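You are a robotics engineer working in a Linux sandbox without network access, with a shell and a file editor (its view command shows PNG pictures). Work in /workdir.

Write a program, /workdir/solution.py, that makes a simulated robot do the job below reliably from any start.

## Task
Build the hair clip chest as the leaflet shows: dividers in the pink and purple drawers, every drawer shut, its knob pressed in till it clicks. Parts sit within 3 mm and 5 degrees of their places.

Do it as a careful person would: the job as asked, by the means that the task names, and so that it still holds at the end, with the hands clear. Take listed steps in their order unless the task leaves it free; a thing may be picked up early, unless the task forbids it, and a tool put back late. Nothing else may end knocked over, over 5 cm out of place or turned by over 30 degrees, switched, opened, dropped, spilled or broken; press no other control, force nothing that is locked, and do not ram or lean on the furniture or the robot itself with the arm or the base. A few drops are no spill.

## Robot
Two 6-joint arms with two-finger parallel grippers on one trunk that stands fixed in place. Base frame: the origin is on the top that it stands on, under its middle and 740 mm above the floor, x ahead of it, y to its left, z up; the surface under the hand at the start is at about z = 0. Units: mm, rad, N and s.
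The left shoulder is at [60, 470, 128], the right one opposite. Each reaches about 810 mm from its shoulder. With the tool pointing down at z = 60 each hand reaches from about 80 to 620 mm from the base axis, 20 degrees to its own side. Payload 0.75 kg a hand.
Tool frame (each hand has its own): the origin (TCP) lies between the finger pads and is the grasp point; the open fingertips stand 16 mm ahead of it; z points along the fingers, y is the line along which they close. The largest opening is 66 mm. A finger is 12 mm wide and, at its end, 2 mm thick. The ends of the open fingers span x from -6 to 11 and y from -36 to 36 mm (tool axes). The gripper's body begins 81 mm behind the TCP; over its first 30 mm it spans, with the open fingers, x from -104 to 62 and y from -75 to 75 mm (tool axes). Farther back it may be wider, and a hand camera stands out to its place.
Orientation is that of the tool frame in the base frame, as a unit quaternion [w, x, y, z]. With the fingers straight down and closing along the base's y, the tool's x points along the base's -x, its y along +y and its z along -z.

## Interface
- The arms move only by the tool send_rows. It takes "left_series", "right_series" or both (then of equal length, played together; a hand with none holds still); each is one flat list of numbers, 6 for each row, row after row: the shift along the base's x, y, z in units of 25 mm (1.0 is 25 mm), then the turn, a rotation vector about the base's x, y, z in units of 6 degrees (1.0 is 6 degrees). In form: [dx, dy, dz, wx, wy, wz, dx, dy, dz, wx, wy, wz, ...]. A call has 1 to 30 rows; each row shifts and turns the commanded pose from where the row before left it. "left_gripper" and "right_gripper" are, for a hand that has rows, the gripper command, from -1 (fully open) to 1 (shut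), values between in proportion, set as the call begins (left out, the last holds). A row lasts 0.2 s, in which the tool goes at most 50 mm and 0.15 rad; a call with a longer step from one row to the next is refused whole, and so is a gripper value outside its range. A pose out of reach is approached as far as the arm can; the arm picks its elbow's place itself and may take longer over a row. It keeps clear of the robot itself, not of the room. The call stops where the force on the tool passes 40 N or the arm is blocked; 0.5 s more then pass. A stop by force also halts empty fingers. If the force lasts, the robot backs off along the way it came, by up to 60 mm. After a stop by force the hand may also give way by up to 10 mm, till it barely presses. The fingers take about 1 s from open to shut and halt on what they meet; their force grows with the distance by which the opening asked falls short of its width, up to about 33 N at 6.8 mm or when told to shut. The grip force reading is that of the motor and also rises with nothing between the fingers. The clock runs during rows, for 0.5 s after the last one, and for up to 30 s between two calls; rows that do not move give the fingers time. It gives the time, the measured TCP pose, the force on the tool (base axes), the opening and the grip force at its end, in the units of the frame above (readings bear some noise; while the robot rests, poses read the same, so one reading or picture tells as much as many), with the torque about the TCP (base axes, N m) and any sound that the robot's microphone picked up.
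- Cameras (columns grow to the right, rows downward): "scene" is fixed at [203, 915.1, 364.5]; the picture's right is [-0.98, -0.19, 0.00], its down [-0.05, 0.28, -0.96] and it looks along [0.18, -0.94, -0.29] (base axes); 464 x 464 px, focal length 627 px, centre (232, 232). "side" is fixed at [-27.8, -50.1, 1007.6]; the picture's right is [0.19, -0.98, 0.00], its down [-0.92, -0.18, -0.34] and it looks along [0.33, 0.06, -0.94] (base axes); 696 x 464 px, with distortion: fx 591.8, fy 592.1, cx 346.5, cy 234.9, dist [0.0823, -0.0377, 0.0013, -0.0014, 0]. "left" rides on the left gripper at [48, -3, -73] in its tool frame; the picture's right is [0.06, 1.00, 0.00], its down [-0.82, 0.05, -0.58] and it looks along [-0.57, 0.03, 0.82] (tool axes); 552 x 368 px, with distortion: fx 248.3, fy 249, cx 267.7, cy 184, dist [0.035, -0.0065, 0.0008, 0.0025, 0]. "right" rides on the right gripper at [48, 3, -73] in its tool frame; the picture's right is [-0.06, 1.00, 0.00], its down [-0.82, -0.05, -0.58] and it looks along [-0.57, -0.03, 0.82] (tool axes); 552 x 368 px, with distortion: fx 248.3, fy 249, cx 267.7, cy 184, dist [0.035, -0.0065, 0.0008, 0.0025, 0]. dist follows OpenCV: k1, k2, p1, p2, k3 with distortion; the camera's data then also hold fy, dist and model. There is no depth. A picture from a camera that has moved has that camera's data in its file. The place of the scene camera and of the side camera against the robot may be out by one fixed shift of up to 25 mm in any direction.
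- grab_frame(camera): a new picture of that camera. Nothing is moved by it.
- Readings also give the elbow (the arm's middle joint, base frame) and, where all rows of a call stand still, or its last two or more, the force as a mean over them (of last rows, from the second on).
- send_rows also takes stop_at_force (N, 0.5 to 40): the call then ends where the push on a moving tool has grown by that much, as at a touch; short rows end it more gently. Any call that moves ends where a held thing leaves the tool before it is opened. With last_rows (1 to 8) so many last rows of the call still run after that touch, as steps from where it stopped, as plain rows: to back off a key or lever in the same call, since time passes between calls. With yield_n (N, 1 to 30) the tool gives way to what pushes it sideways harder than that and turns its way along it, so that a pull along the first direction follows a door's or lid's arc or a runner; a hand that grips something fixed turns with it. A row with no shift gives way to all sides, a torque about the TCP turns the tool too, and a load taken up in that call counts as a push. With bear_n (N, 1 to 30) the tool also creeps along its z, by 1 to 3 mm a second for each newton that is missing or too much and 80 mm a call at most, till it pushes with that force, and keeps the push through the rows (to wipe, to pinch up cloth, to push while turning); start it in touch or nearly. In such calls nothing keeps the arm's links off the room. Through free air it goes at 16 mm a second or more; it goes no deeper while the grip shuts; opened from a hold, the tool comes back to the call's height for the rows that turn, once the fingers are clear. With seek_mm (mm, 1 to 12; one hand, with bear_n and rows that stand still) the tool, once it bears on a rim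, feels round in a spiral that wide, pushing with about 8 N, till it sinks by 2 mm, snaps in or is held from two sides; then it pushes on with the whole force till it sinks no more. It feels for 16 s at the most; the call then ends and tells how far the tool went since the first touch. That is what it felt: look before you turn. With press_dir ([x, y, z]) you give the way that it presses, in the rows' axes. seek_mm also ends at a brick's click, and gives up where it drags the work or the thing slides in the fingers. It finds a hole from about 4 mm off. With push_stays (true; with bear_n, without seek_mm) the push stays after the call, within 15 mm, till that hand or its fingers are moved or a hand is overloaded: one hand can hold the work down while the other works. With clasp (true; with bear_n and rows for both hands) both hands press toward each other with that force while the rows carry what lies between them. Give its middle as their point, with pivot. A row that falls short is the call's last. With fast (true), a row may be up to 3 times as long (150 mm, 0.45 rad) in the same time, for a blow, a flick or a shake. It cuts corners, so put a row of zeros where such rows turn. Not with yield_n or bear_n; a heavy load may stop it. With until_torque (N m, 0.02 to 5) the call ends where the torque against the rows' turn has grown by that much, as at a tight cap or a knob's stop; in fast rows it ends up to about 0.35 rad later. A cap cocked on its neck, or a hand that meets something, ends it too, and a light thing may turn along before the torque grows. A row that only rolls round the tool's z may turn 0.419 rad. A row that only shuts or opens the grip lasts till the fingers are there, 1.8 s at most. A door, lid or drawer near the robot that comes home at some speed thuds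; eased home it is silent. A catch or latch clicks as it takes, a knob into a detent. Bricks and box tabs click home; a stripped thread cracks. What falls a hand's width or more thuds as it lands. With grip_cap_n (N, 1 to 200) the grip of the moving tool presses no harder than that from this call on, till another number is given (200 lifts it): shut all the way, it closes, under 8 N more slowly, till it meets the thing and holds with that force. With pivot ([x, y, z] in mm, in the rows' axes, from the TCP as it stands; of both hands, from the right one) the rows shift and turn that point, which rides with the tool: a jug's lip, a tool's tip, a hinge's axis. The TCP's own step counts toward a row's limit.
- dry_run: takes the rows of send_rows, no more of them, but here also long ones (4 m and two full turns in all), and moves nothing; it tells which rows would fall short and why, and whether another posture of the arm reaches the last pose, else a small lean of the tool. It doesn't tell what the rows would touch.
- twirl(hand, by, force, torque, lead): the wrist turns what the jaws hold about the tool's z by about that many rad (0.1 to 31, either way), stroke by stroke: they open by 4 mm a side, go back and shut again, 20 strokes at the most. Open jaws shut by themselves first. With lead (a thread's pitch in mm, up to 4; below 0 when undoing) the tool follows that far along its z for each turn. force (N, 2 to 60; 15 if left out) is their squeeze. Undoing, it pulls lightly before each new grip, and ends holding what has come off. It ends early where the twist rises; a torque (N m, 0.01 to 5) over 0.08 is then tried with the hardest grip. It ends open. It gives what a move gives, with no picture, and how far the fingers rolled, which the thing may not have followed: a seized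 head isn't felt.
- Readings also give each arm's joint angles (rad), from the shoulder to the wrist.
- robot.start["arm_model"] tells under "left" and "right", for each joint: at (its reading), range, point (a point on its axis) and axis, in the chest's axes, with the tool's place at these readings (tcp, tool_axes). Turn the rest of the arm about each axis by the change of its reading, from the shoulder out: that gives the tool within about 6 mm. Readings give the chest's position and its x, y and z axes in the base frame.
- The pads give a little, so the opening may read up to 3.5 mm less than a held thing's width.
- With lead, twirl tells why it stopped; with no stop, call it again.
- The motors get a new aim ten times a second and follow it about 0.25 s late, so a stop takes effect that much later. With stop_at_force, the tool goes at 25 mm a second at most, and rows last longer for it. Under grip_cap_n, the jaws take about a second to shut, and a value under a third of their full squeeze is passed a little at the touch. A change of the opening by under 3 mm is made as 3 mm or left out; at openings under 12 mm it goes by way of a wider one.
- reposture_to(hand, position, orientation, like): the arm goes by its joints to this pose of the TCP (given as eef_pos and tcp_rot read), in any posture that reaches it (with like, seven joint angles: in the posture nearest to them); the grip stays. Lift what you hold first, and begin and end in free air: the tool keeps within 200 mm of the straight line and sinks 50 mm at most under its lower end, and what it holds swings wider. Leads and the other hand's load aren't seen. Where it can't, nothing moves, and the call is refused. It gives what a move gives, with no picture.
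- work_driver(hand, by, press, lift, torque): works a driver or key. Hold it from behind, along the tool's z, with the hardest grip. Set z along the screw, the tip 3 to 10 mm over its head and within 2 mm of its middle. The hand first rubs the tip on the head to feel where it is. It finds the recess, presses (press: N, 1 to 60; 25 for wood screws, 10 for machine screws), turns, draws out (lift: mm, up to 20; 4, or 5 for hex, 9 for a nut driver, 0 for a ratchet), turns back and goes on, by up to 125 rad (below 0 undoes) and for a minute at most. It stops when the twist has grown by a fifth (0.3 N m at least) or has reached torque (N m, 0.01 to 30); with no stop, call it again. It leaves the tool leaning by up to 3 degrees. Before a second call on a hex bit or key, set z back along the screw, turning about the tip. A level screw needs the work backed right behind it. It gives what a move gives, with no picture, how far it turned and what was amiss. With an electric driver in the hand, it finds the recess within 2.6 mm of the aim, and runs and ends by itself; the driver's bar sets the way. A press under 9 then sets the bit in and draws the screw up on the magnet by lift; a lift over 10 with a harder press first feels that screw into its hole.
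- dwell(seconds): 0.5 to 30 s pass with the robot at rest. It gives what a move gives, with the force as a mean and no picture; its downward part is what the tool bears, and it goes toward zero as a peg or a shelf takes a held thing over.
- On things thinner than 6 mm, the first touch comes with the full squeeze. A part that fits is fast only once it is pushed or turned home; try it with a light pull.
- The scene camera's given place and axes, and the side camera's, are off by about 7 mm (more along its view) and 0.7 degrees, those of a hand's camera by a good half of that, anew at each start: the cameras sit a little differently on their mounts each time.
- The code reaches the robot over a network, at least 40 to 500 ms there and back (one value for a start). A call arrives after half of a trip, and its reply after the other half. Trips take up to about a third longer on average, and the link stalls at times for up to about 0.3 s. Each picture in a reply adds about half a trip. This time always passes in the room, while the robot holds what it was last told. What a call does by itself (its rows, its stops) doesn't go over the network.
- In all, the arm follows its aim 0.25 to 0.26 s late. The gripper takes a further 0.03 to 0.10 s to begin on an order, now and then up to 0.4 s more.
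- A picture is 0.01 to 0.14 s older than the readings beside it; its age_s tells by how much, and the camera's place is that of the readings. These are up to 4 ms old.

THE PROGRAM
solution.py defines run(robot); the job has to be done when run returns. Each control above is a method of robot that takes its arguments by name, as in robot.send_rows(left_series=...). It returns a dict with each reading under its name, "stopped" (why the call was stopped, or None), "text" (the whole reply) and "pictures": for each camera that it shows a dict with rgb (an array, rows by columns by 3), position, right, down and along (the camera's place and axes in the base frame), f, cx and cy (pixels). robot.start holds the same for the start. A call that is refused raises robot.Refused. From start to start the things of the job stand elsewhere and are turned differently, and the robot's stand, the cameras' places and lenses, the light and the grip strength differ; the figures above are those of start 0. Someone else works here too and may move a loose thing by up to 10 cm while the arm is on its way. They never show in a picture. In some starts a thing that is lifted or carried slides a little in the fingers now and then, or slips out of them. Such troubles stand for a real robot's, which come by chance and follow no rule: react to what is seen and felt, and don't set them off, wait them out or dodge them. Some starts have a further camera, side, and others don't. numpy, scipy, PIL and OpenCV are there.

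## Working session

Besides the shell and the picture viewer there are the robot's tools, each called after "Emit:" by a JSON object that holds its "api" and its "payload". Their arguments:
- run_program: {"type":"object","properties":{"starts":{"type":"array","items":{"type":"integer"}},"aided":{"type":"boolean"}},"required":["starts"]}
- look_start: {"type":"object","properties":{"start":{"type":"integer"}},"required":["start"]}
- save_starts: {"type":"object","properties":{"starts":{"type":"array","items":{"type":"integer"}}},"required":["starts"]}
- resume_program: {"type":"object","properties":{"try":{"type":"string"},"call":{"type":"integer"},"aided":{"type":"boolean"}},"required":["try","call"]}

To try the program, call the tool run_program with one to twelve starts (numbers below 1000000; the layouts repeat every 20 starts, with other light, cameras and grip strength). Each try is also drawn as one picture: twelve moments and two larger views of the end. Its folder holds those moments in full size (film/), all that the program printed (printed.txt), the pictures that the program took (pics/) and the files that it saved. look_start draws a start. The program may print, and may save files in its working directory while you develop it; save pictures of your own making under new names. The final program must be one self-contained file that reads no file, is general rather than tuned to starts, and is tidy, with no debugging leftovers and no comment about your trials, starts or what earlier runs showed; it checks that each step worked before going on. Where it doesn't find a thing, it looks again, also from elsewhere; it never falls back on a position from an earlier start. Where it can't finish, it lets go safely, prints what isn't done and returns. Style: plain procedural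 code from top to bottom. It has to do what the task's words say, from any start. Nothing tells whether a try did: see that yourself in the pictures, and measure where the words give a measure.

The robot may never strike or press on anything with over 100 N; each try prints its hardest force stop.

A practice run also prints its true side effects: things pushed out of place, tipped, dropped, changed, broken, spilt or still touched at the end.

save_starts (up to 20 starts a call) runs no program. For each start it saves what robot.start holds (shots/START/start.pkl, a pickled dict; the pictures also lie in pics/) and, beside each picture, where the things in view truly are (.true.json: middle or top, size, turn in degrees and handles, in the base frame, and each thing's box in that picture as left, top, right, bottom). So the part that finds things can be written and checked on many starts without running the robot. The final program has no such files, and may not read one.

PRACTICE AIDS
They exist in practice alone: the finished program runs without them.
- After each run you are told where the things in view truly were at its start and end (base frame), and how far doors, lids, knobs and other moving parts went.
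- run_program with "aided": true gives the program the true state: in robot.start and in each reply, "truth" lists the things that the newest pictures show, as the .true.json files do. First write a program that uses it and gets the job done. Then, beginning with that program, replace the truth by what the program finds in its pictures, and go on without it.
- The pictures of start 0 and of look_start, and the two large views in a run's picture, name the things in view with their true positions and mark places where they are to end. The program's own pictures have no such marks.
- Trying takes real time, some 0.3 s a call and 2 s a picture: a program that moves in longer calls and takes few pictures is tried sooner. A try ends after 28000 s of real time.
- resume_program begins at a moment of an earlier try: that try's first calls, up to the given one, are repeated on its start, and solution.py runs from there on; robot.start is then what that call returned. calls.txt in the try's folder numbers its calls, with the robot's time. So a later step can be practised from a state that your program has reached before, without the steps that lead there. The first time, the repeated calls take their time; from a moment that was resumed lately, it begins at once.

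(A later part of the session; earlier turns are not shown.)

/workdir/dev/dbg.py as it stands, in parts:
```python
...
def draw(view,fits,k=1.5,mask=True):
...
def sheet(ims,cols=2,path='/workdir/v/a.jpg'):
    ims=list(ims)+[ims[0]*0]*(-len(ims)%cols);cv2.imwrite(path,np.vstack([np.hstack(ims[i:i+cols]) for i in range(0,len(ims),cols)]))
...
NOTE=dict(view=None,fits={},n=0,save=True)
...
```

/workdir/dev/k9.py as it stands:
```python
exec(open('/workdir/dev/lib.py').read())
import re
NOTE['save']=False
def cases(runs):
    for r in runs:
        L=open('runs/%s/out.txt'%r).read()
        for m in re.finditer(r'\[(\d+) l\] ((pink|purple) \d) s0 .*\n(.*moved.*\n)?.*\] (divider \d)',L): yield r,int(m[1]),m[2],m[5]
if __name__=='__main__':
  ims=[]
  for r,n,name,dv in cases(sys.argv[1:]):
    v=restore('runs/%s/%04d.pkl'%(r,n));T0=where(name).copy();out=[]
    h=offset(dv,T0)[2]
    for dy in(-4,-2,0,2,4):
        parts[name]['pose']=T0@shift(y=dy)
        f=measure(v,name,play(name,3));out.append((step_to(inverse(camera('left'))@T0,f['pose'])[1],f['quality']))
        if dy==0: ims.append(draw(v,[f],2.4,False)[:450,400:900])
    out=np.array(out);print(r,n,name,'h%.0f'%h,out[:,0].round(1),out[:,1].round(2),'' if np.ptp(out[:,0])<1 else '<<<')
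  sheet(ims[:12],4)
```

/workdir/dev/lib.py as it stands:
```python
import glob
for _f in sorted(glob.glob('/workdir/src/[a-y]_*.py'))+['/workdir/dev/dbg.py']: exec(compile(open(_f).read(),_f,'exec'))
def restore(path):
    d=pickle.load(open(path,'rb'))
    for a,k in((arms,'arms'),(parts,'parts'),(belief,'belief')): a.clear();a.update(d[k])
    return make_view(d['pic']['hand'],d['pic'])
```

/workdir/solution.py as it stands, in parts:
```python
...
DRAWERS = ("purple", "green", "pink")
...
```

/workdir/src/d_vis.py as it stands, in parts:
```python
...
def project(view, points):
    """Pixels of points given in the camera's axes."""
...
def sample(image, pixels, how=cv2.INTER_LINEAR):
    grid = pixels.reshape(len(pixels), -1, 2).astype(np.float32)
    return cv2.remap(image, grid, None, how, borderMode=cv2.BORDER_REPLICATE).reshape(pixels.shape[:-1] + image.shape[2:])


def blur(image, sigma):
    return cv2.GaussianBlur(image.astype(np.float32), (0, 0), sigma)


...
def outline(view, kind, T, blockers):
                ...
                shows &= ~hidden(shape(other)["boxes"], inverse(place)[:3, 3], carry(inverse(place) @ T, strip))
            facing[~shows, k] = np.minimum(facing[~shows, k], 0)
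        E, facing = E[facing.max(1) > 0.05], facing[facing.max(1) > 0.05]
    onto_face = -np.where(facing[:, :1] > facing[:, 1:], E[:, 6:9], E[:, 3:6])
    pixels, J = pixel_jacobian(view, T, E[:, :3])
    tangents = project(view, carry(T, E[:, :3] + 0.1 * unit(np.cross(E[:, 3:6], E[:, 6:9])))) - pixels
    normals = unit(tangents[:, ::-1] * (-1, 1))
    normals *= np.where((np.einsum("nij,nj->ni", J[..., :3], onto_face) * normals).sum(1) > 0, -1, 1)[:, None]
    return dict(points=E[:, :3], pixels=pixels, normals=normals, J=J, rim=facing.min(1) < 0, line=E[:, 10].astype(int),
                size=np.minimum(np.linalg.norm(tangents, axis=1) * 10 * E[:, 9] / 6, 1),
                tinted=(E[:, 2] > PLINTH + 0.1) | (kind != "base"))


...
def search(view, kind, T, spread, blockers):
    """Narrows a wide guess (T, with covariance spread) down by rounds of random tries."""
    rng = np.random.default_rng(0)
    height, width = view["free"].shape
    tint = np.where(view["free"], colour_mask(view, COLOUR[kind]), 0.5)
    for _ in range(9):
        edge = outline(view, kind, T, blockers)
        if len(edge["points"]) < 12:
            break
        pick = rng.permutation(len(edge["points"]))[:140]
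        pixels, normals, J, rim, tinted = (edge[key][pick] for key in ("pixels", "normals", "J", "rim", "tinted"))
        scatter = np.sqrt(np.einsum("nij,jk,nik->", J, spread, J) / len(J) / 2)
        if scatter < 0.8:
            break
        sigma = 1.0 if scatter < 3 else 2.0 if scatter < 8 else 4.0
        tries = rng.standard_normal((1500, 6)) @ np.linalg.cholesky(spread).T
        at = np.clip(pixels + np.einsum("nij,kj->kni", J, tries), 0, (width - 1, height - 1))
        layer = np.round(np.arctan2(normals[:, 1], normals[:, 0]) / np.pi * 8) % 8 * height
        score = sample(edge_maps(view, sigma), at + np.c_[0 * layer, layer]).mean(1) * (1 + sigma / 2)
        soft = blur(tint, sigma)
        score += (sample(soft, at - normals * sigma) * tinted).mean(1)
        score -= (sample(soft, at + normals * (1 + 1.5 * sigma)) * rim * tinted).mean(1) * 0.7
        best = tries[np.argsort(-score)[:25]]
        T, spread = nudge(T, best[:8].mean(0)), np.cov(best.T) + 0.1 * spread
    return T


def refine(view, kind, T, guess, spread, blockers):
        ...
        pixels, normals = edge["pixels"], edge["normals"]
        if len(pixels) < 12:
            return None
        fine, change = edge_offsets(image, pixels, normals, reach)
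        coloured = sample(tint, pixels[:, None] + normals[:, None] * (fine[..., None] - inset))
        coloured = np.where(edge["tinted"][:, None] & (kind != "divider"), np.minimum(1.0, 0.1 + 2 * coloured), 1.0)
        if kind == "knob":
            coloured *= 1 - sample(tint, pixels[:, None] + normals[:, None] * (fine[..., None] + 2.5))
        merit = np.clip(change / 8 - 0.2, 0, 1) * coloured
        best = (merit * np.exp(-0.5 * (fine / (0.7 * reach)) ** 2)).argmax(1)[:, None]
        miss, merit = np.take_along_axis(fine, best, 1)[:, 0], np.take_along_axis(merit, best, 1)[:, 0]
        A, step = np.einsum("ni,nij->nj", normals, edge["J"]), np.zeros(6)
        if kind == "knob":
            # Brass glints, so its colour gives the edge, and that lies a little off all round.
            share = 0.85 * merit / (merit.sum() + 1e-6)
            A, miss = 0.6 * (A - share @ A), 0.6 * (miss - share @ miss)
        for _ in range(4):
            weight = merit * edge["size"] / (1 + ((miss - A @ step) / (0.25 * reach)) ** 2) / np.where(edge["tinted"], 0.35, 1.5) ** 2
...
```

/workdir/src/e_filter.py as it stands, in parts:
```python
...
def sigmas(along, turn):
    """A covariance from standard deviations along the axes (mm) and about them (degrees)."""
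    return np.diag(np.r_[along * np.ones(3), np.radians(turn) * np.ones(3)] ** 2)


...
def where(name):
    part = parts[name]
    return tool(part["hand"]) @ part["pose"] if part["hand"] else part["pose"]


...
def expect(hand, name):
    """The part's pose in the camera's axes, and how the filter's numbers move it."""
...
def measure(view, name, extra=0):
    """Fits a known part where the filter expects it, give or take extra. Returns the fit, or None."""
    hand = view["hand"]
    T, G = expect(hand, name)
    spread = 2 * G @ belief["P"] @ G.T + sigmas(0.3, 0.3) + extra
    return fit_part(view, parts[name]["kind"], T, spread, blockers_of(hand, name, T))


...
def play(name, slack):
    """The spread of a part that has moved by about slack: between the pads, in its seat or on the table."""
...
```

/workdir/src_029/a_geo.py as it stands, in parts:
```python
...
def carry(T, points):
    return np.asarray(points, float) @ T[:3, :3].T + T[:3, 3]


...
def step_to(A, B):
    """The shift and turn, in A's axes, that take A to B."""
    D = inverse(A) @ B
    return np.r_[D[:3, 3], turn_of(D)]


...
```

View /workdir/v/a.jpg

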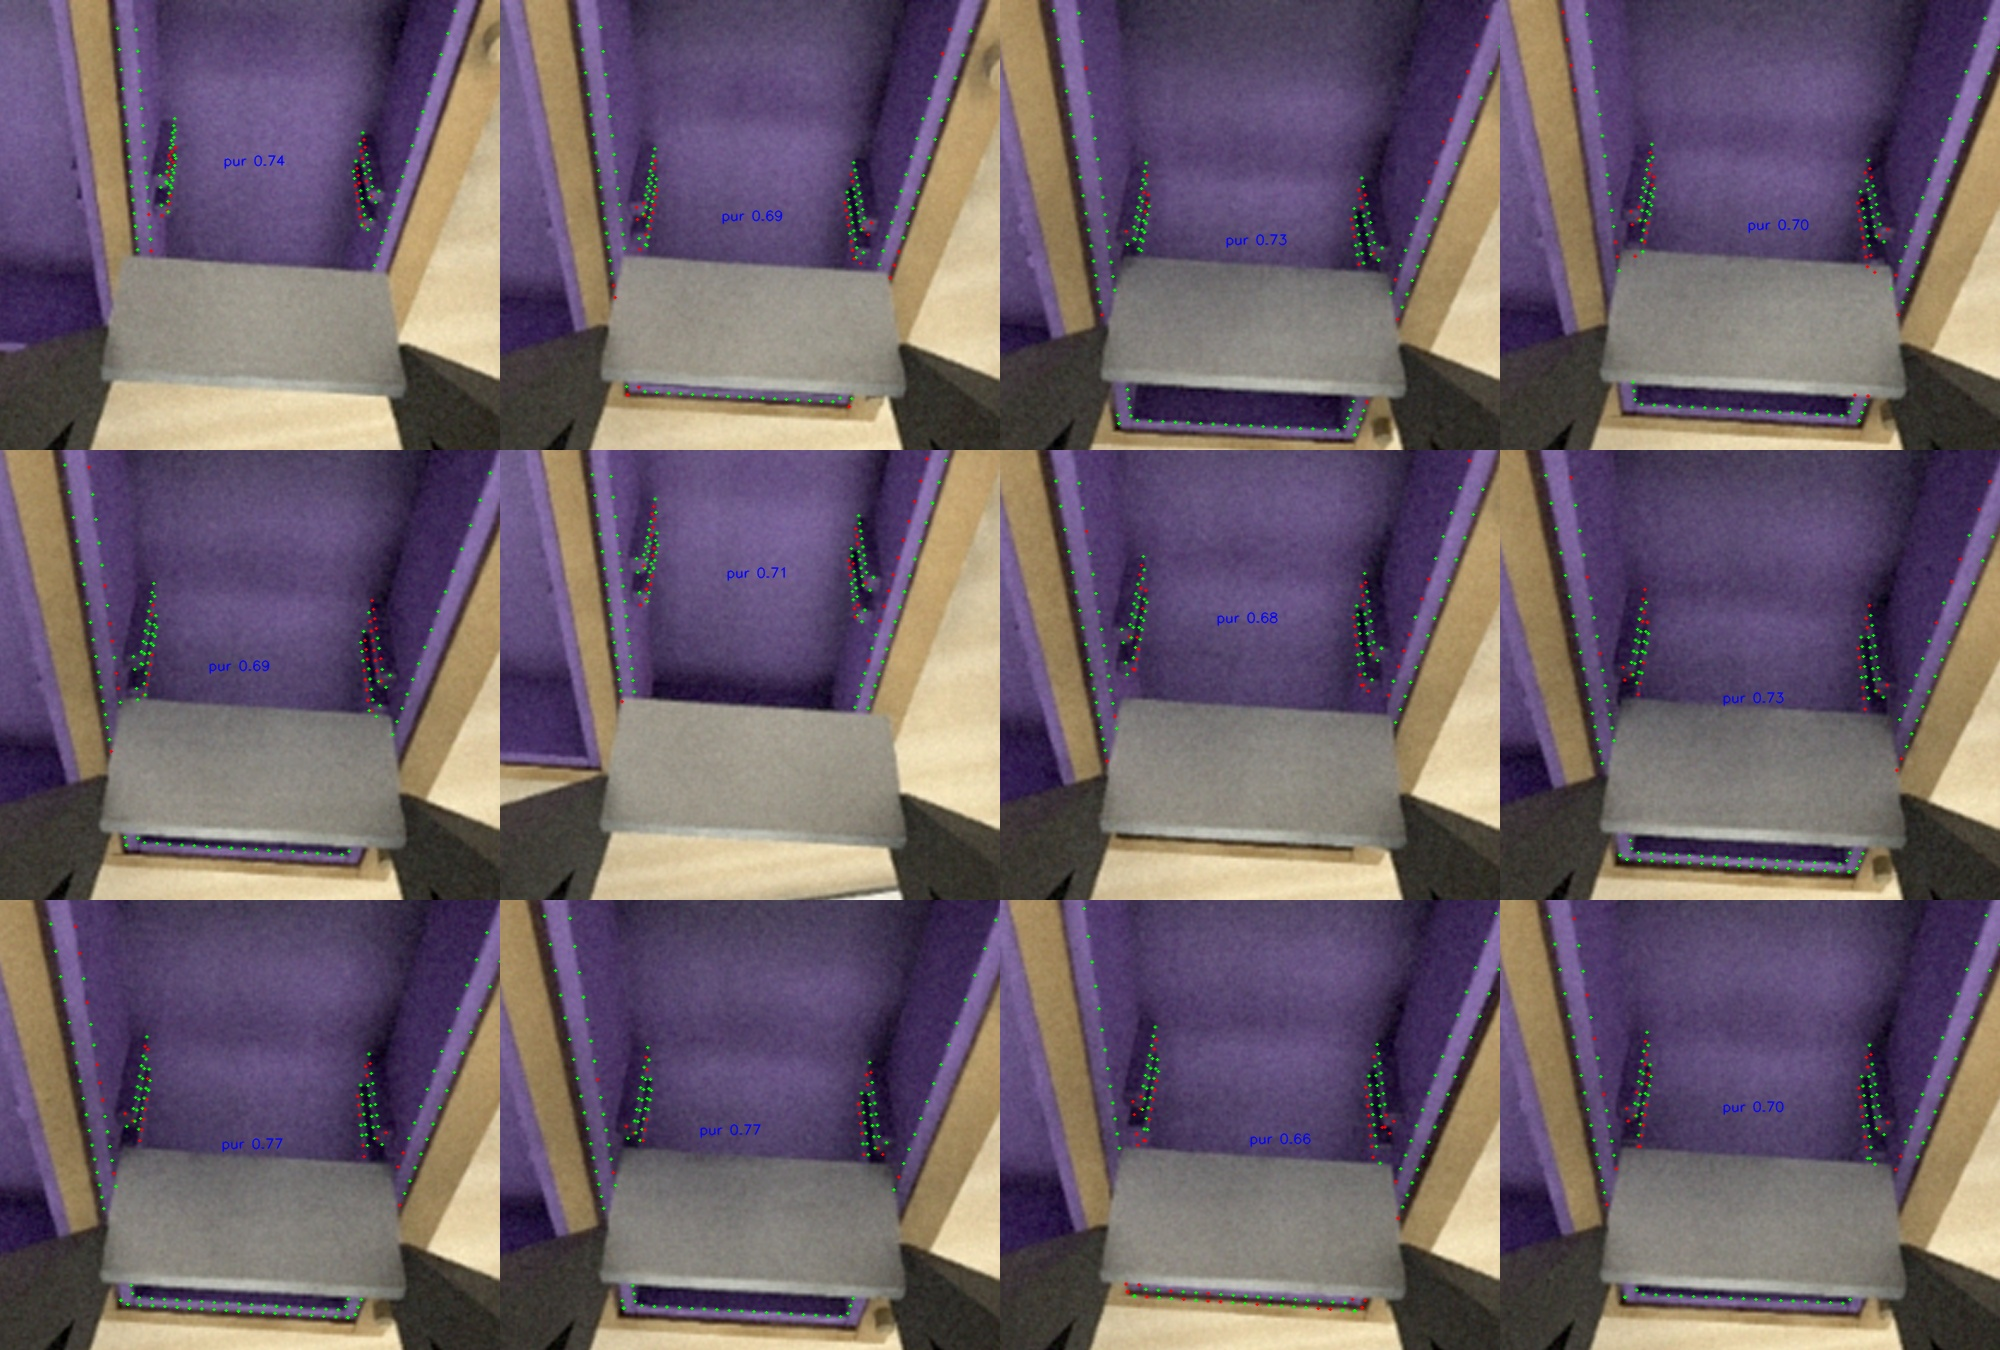

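```bash
cd /workdir && python3 - <<'E'
p='src/d_vis.py';s=open(p).read()
s=s.replace('''    return dict(points=E[:, :3], pixels=pixels, normals=normals, J=J, rim=facing.min(1) < 0, line=E[:, 10].astype(int),
''','''    # A drawer is brighter on top than on its shaded inner faces; lit says on which side of the edge the top lies.
    inner = (kind in DRAWERS) & (np.abs(E[:, :2]) < (26, 45)).all(1) & (E[:, 5] + E[:, 8] > 0.5)
    lit = inner * np.where(onto_face[:, 2] < -0.5, -1, 1)
    return dict(points=E[:, :3], pixels=pixels, normals=normals, J=J, rim=facing.min(1) < 0, line=E[:, 10].astype(int), lit=lit,
''')
s=s.replace('''        pixels, normals, J, rim, tinted = (edge[key][pick] for key in ("pixels", "normals", "J", "rim", "tinted"))''','''        pixels, normals, J, rim, tinted, lit = (edge[key][pick] for key in ("pixels", "normals", "J", "rim", "tinted", "lit"))''')
s=s.replace('''        best = tries[np.argsort(-score)[:25]]''','''        if lit.any():
            grey = blur(view["smooth"].mean(2), sigma)
            score += (np.tanh((sample(grey, at - normals * sigma) - sample(grey, at + normals * sigma)) / 8) * lit).mean(1)
        best = tries[np.argsort(-score)[:25]]''')
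s=s.replace('''        merit = np.clip(change / 8 - 0.2, 0, 1) * coloured
''','''        within, beyond = (sample(view["smooth"], pixels[:, None] + normals[:, None] * (fine[..., None] + s)).sum(2) for s in (-1, 1))
        merit = np.clip(change / 8 - 0.2, 0, 1) * coloured * ((within - beyond) * edge["lit"][:, None] >= 0)
''')
open(p,'w').write(s)
E
python3 dev/k9.py 036_start37
```

```text
036_start37 112 purple 1 h54 [-6.   0.6  0.6  0.6  0.6] [0.66 0.75 0.75 0.74 0.75] <<<
036_start37 114 purple 1 h40 [-0.1 -0.1 -0.   3.3 -0. ] [0.66 0.66 0.66 0.58 0.66] <<<
036_start37 121 purple 1 h28 [-1.9 -1.9 -1.9 -1.9 -1.9] [0.72 0.72 0.72 0.72 0.72] 
036_start37 129 purple 1 h32 [-2.5 -2.5 -2.5 -2.4 -2.4] [0.65 0.67 0.71 0.66 0.65] 
036_start37 137 purple 1 h32 [-2.9 -2.8 -2.8 -2.8 -2.8] [0.67 0.68 0.69 0.69 0.69] 
036_start37 149 purple 1 h55 [-3.8 -3.8 -3.9 -3.9 -3.9] [0.71 0.71 0.71 0.71 0.71] 
036_start37 151 purple 1 h35 [-4.1 -4.1 -4.1 -4.1 -4.1] [0.66 0.65 0.66 0.65 0.65] 
036_start37 158 purple 1 h28 [-3.8 -3.8 -3.8 -3.8 -3.8] [0.73 0.73 0.73 0.73 0.73] 
036_start37 164 purple 1 h30 [-3. -3. -3. -3. -3.] [0.77 0.77 0.77 0.77 0.76] 
036_start37 172 purple 1 h28 [-2.6 -2.6 -2.6 -2.6 -2.6] [0.75 0.75 0.75 0.75 0.74] 
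036_start37 180 purple 1 h33 [-2. -2. -2. -2. -2.] [0.61 0.61 0.6  0.61 0.61] 
036_start37 188 purple 1 h30 [-3.4 -3.4 -3.4 -3.4 -3.3] [0.69 0.69 0.69 0.69 0.69] 
036_start37 198 purple 1 h4 [-7.6 -7.6 -7.6 -7.6 -7.6] [0.81 0.82 0.82 0.82 0.82] 
036_start37 216 purple 2 h63 [-1.1 -1.1 -1.1 -1.  -1. ] [0.78 0.78 0.78 0.78 0.78] 
036_start37 218 purple 2 h38 [-7.2 -0.3 -0.3 -0.3 -0.3] [0.58 0.7  0.7  0.7  0.7 ] <<<
036_start37 226 purple 2 h42 [-6.9 -0.1 -0.1 -0.1 -0.1] [0.62 0.72 0.72 0.72 0.72] <<<
036_start37 234 purple 2 h42 [-6.9 -0.1 -0.1 -0.1 -0.1] [0.62 0.72 0.72 0.72 0.72] <<<
036_start37 241 purple 2 h30 [-0.1 -0.2 -0.  -0.   0.1] [0.57 0.57 0.57 0.57 0.57] 
036_start37 249 purple 2 h32 [-2.2 -2.2 -2.2 -2.2 -2.1] [0.66 0.66 0.66 0.66 0.66] 
036_start37 259 purple 2 h4 [-0.9 -0.9 -0.9 -0.9 -0.9] [0.77 0.77 0.77 0.77 0.77] 
036_start37 492 pink 1 h58 [-6.3  0.6  0.6  0.6  0.6] [0.66 0.77 0.77 0.77 0.77] <<<
036_start37 494 pink 1 h36 [-6.4  0.4  0.4  0.4  0.4] [0.6  0.72 0.72 0.72 0.72] <<<
036_start37 501 pink 1 h26 [-0.2 -0.2 -0.2 -0.2 -0.2] [0.77 0.78 0.77 0.77 0.77] 
036_start37 511 pink 1 h4 [-1.9 -1.9 -1.9 -1.9 -1.9] [0.87 0.87 0.87 0.87 0.87] 
036_start37 526 pink 2 h54 [-8.2 -1.4 -1.4 -1.4 -1.4] [0.64 0.76 0.76 0.76 0.76] <<<
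036_start37 528 pink 2 h38 [-1.8 -1.8  5.   5.   5. ] [0.57 0.58 0.71 0.71 0.71] <<<
036_start37 535 pink 2 h26 [4.8 4.8 4.8 4.8 4.8] [0.81 0.81 0.81 0.81 0.81] 
036_start37 545 pink 2 h4 [5.8 5.8 5.8 5.8 5.8] [0.81 0.82 0.81 0.81 0.81] 
```

View /workdir/v/a.jpg

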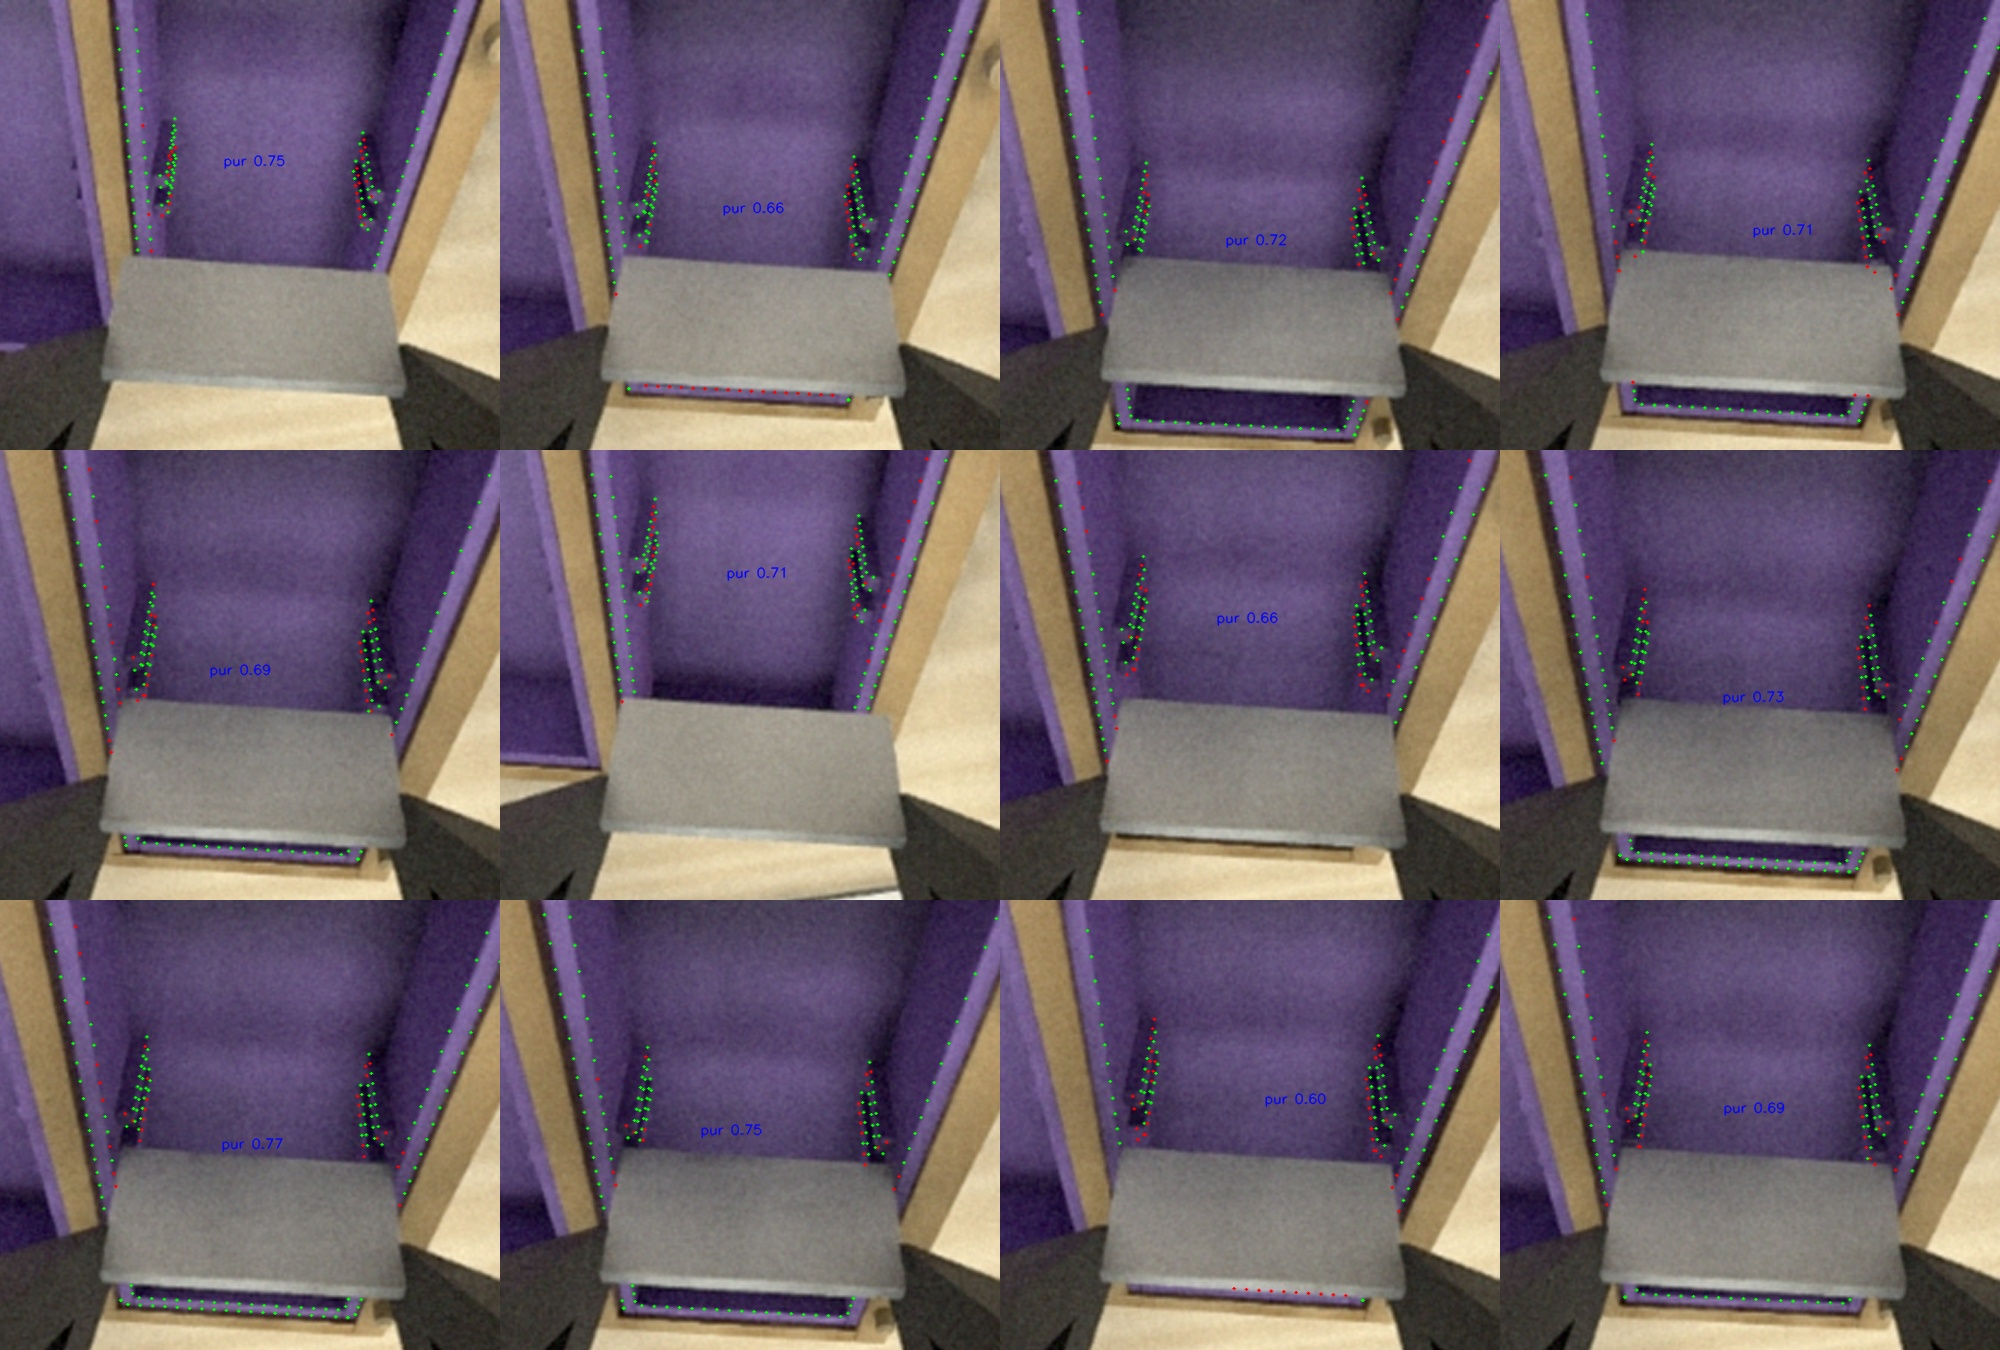

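```bash
cd /workdir && cat > dev/k10.py <<'E'
exec(open('/workdir/dev/lib.py').read())
NOTE['save']=False;ims=[]
for a in sys.argv[1:]:
    r,n,name=a.split(':');name=name.replace('_',' ');v=restore('runs/%s/%04d.pkl'%(r,int(n)))
    f=measure(v,name,play(name,3)+sigmas(1,1));print(a,f['quality'],step_to(expect('left',name)[0],f['pose'])*[1,1,1,57,57,57])
    v['rgb']=np.clip(v['rgb']*1.8,0,255).astype(np.uint8)
    im=draw(v,[f],8,False)
    for s in(-1,1):
        c=(project(v,carry(f['pose'],(23*s,2,24)))*8).astype(int);ims.append(im[c[1]-200:c[1]+200,c[0]-130:c[0]+130])
sheet(ims,6)
E
python3 dev/k10.py 036_start37:112:purple_1 036_start37:121:purple_1 036_start37:158:purple_1 036_start37:218:purple_2 036_start37:241:purple_2 036_start37:249:purple_2 036_start37:494:pink_1 036_start37:501:pink_1 036_start37:528:pink_2
```

```text
036_start37:112:purple_1 0.7496601471682015 [-1.42  0.58  1.6  -0.31 -0.31 -0.56]
036_start37:121:purple_1 0.7197892415840562 [ 0.25 -1.9   0.31  0.05 -0.24 -0.21]
036_start37:158:purple_1 0.7279862330707086 [-0.06 -3.82 -0.06  0.15  0.   -0.05]
036_start37:218:purple_2 0.7046666845188181 [ 1.21 -0.39  1.12 -0.42 -0.09  0.09]
036_start37:241:purple_2 0.5708256579788827 [-0.49 -0.2  -0.11 -0.17 -0.35 -0.28]
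036_start37:249:purple_2 0.6676767307040454 [ 1.36 -2.25 -0.03 -0.13 -0.09 -0.52]
036_start37:494:pink_1 0.7148183772952338 [ 0.54  0.47  0.1   0.51 -0.35  0.01]
036_start37:501:pink_1 0.7738796474752067 [-0.84 -0.24  0.16  0.08 -0.28 -0.15]
036_start37:528:pink_2 0.7134301550387223 [ 0.33  4.99  0.16  0.42 -0.26 -0.28]
```

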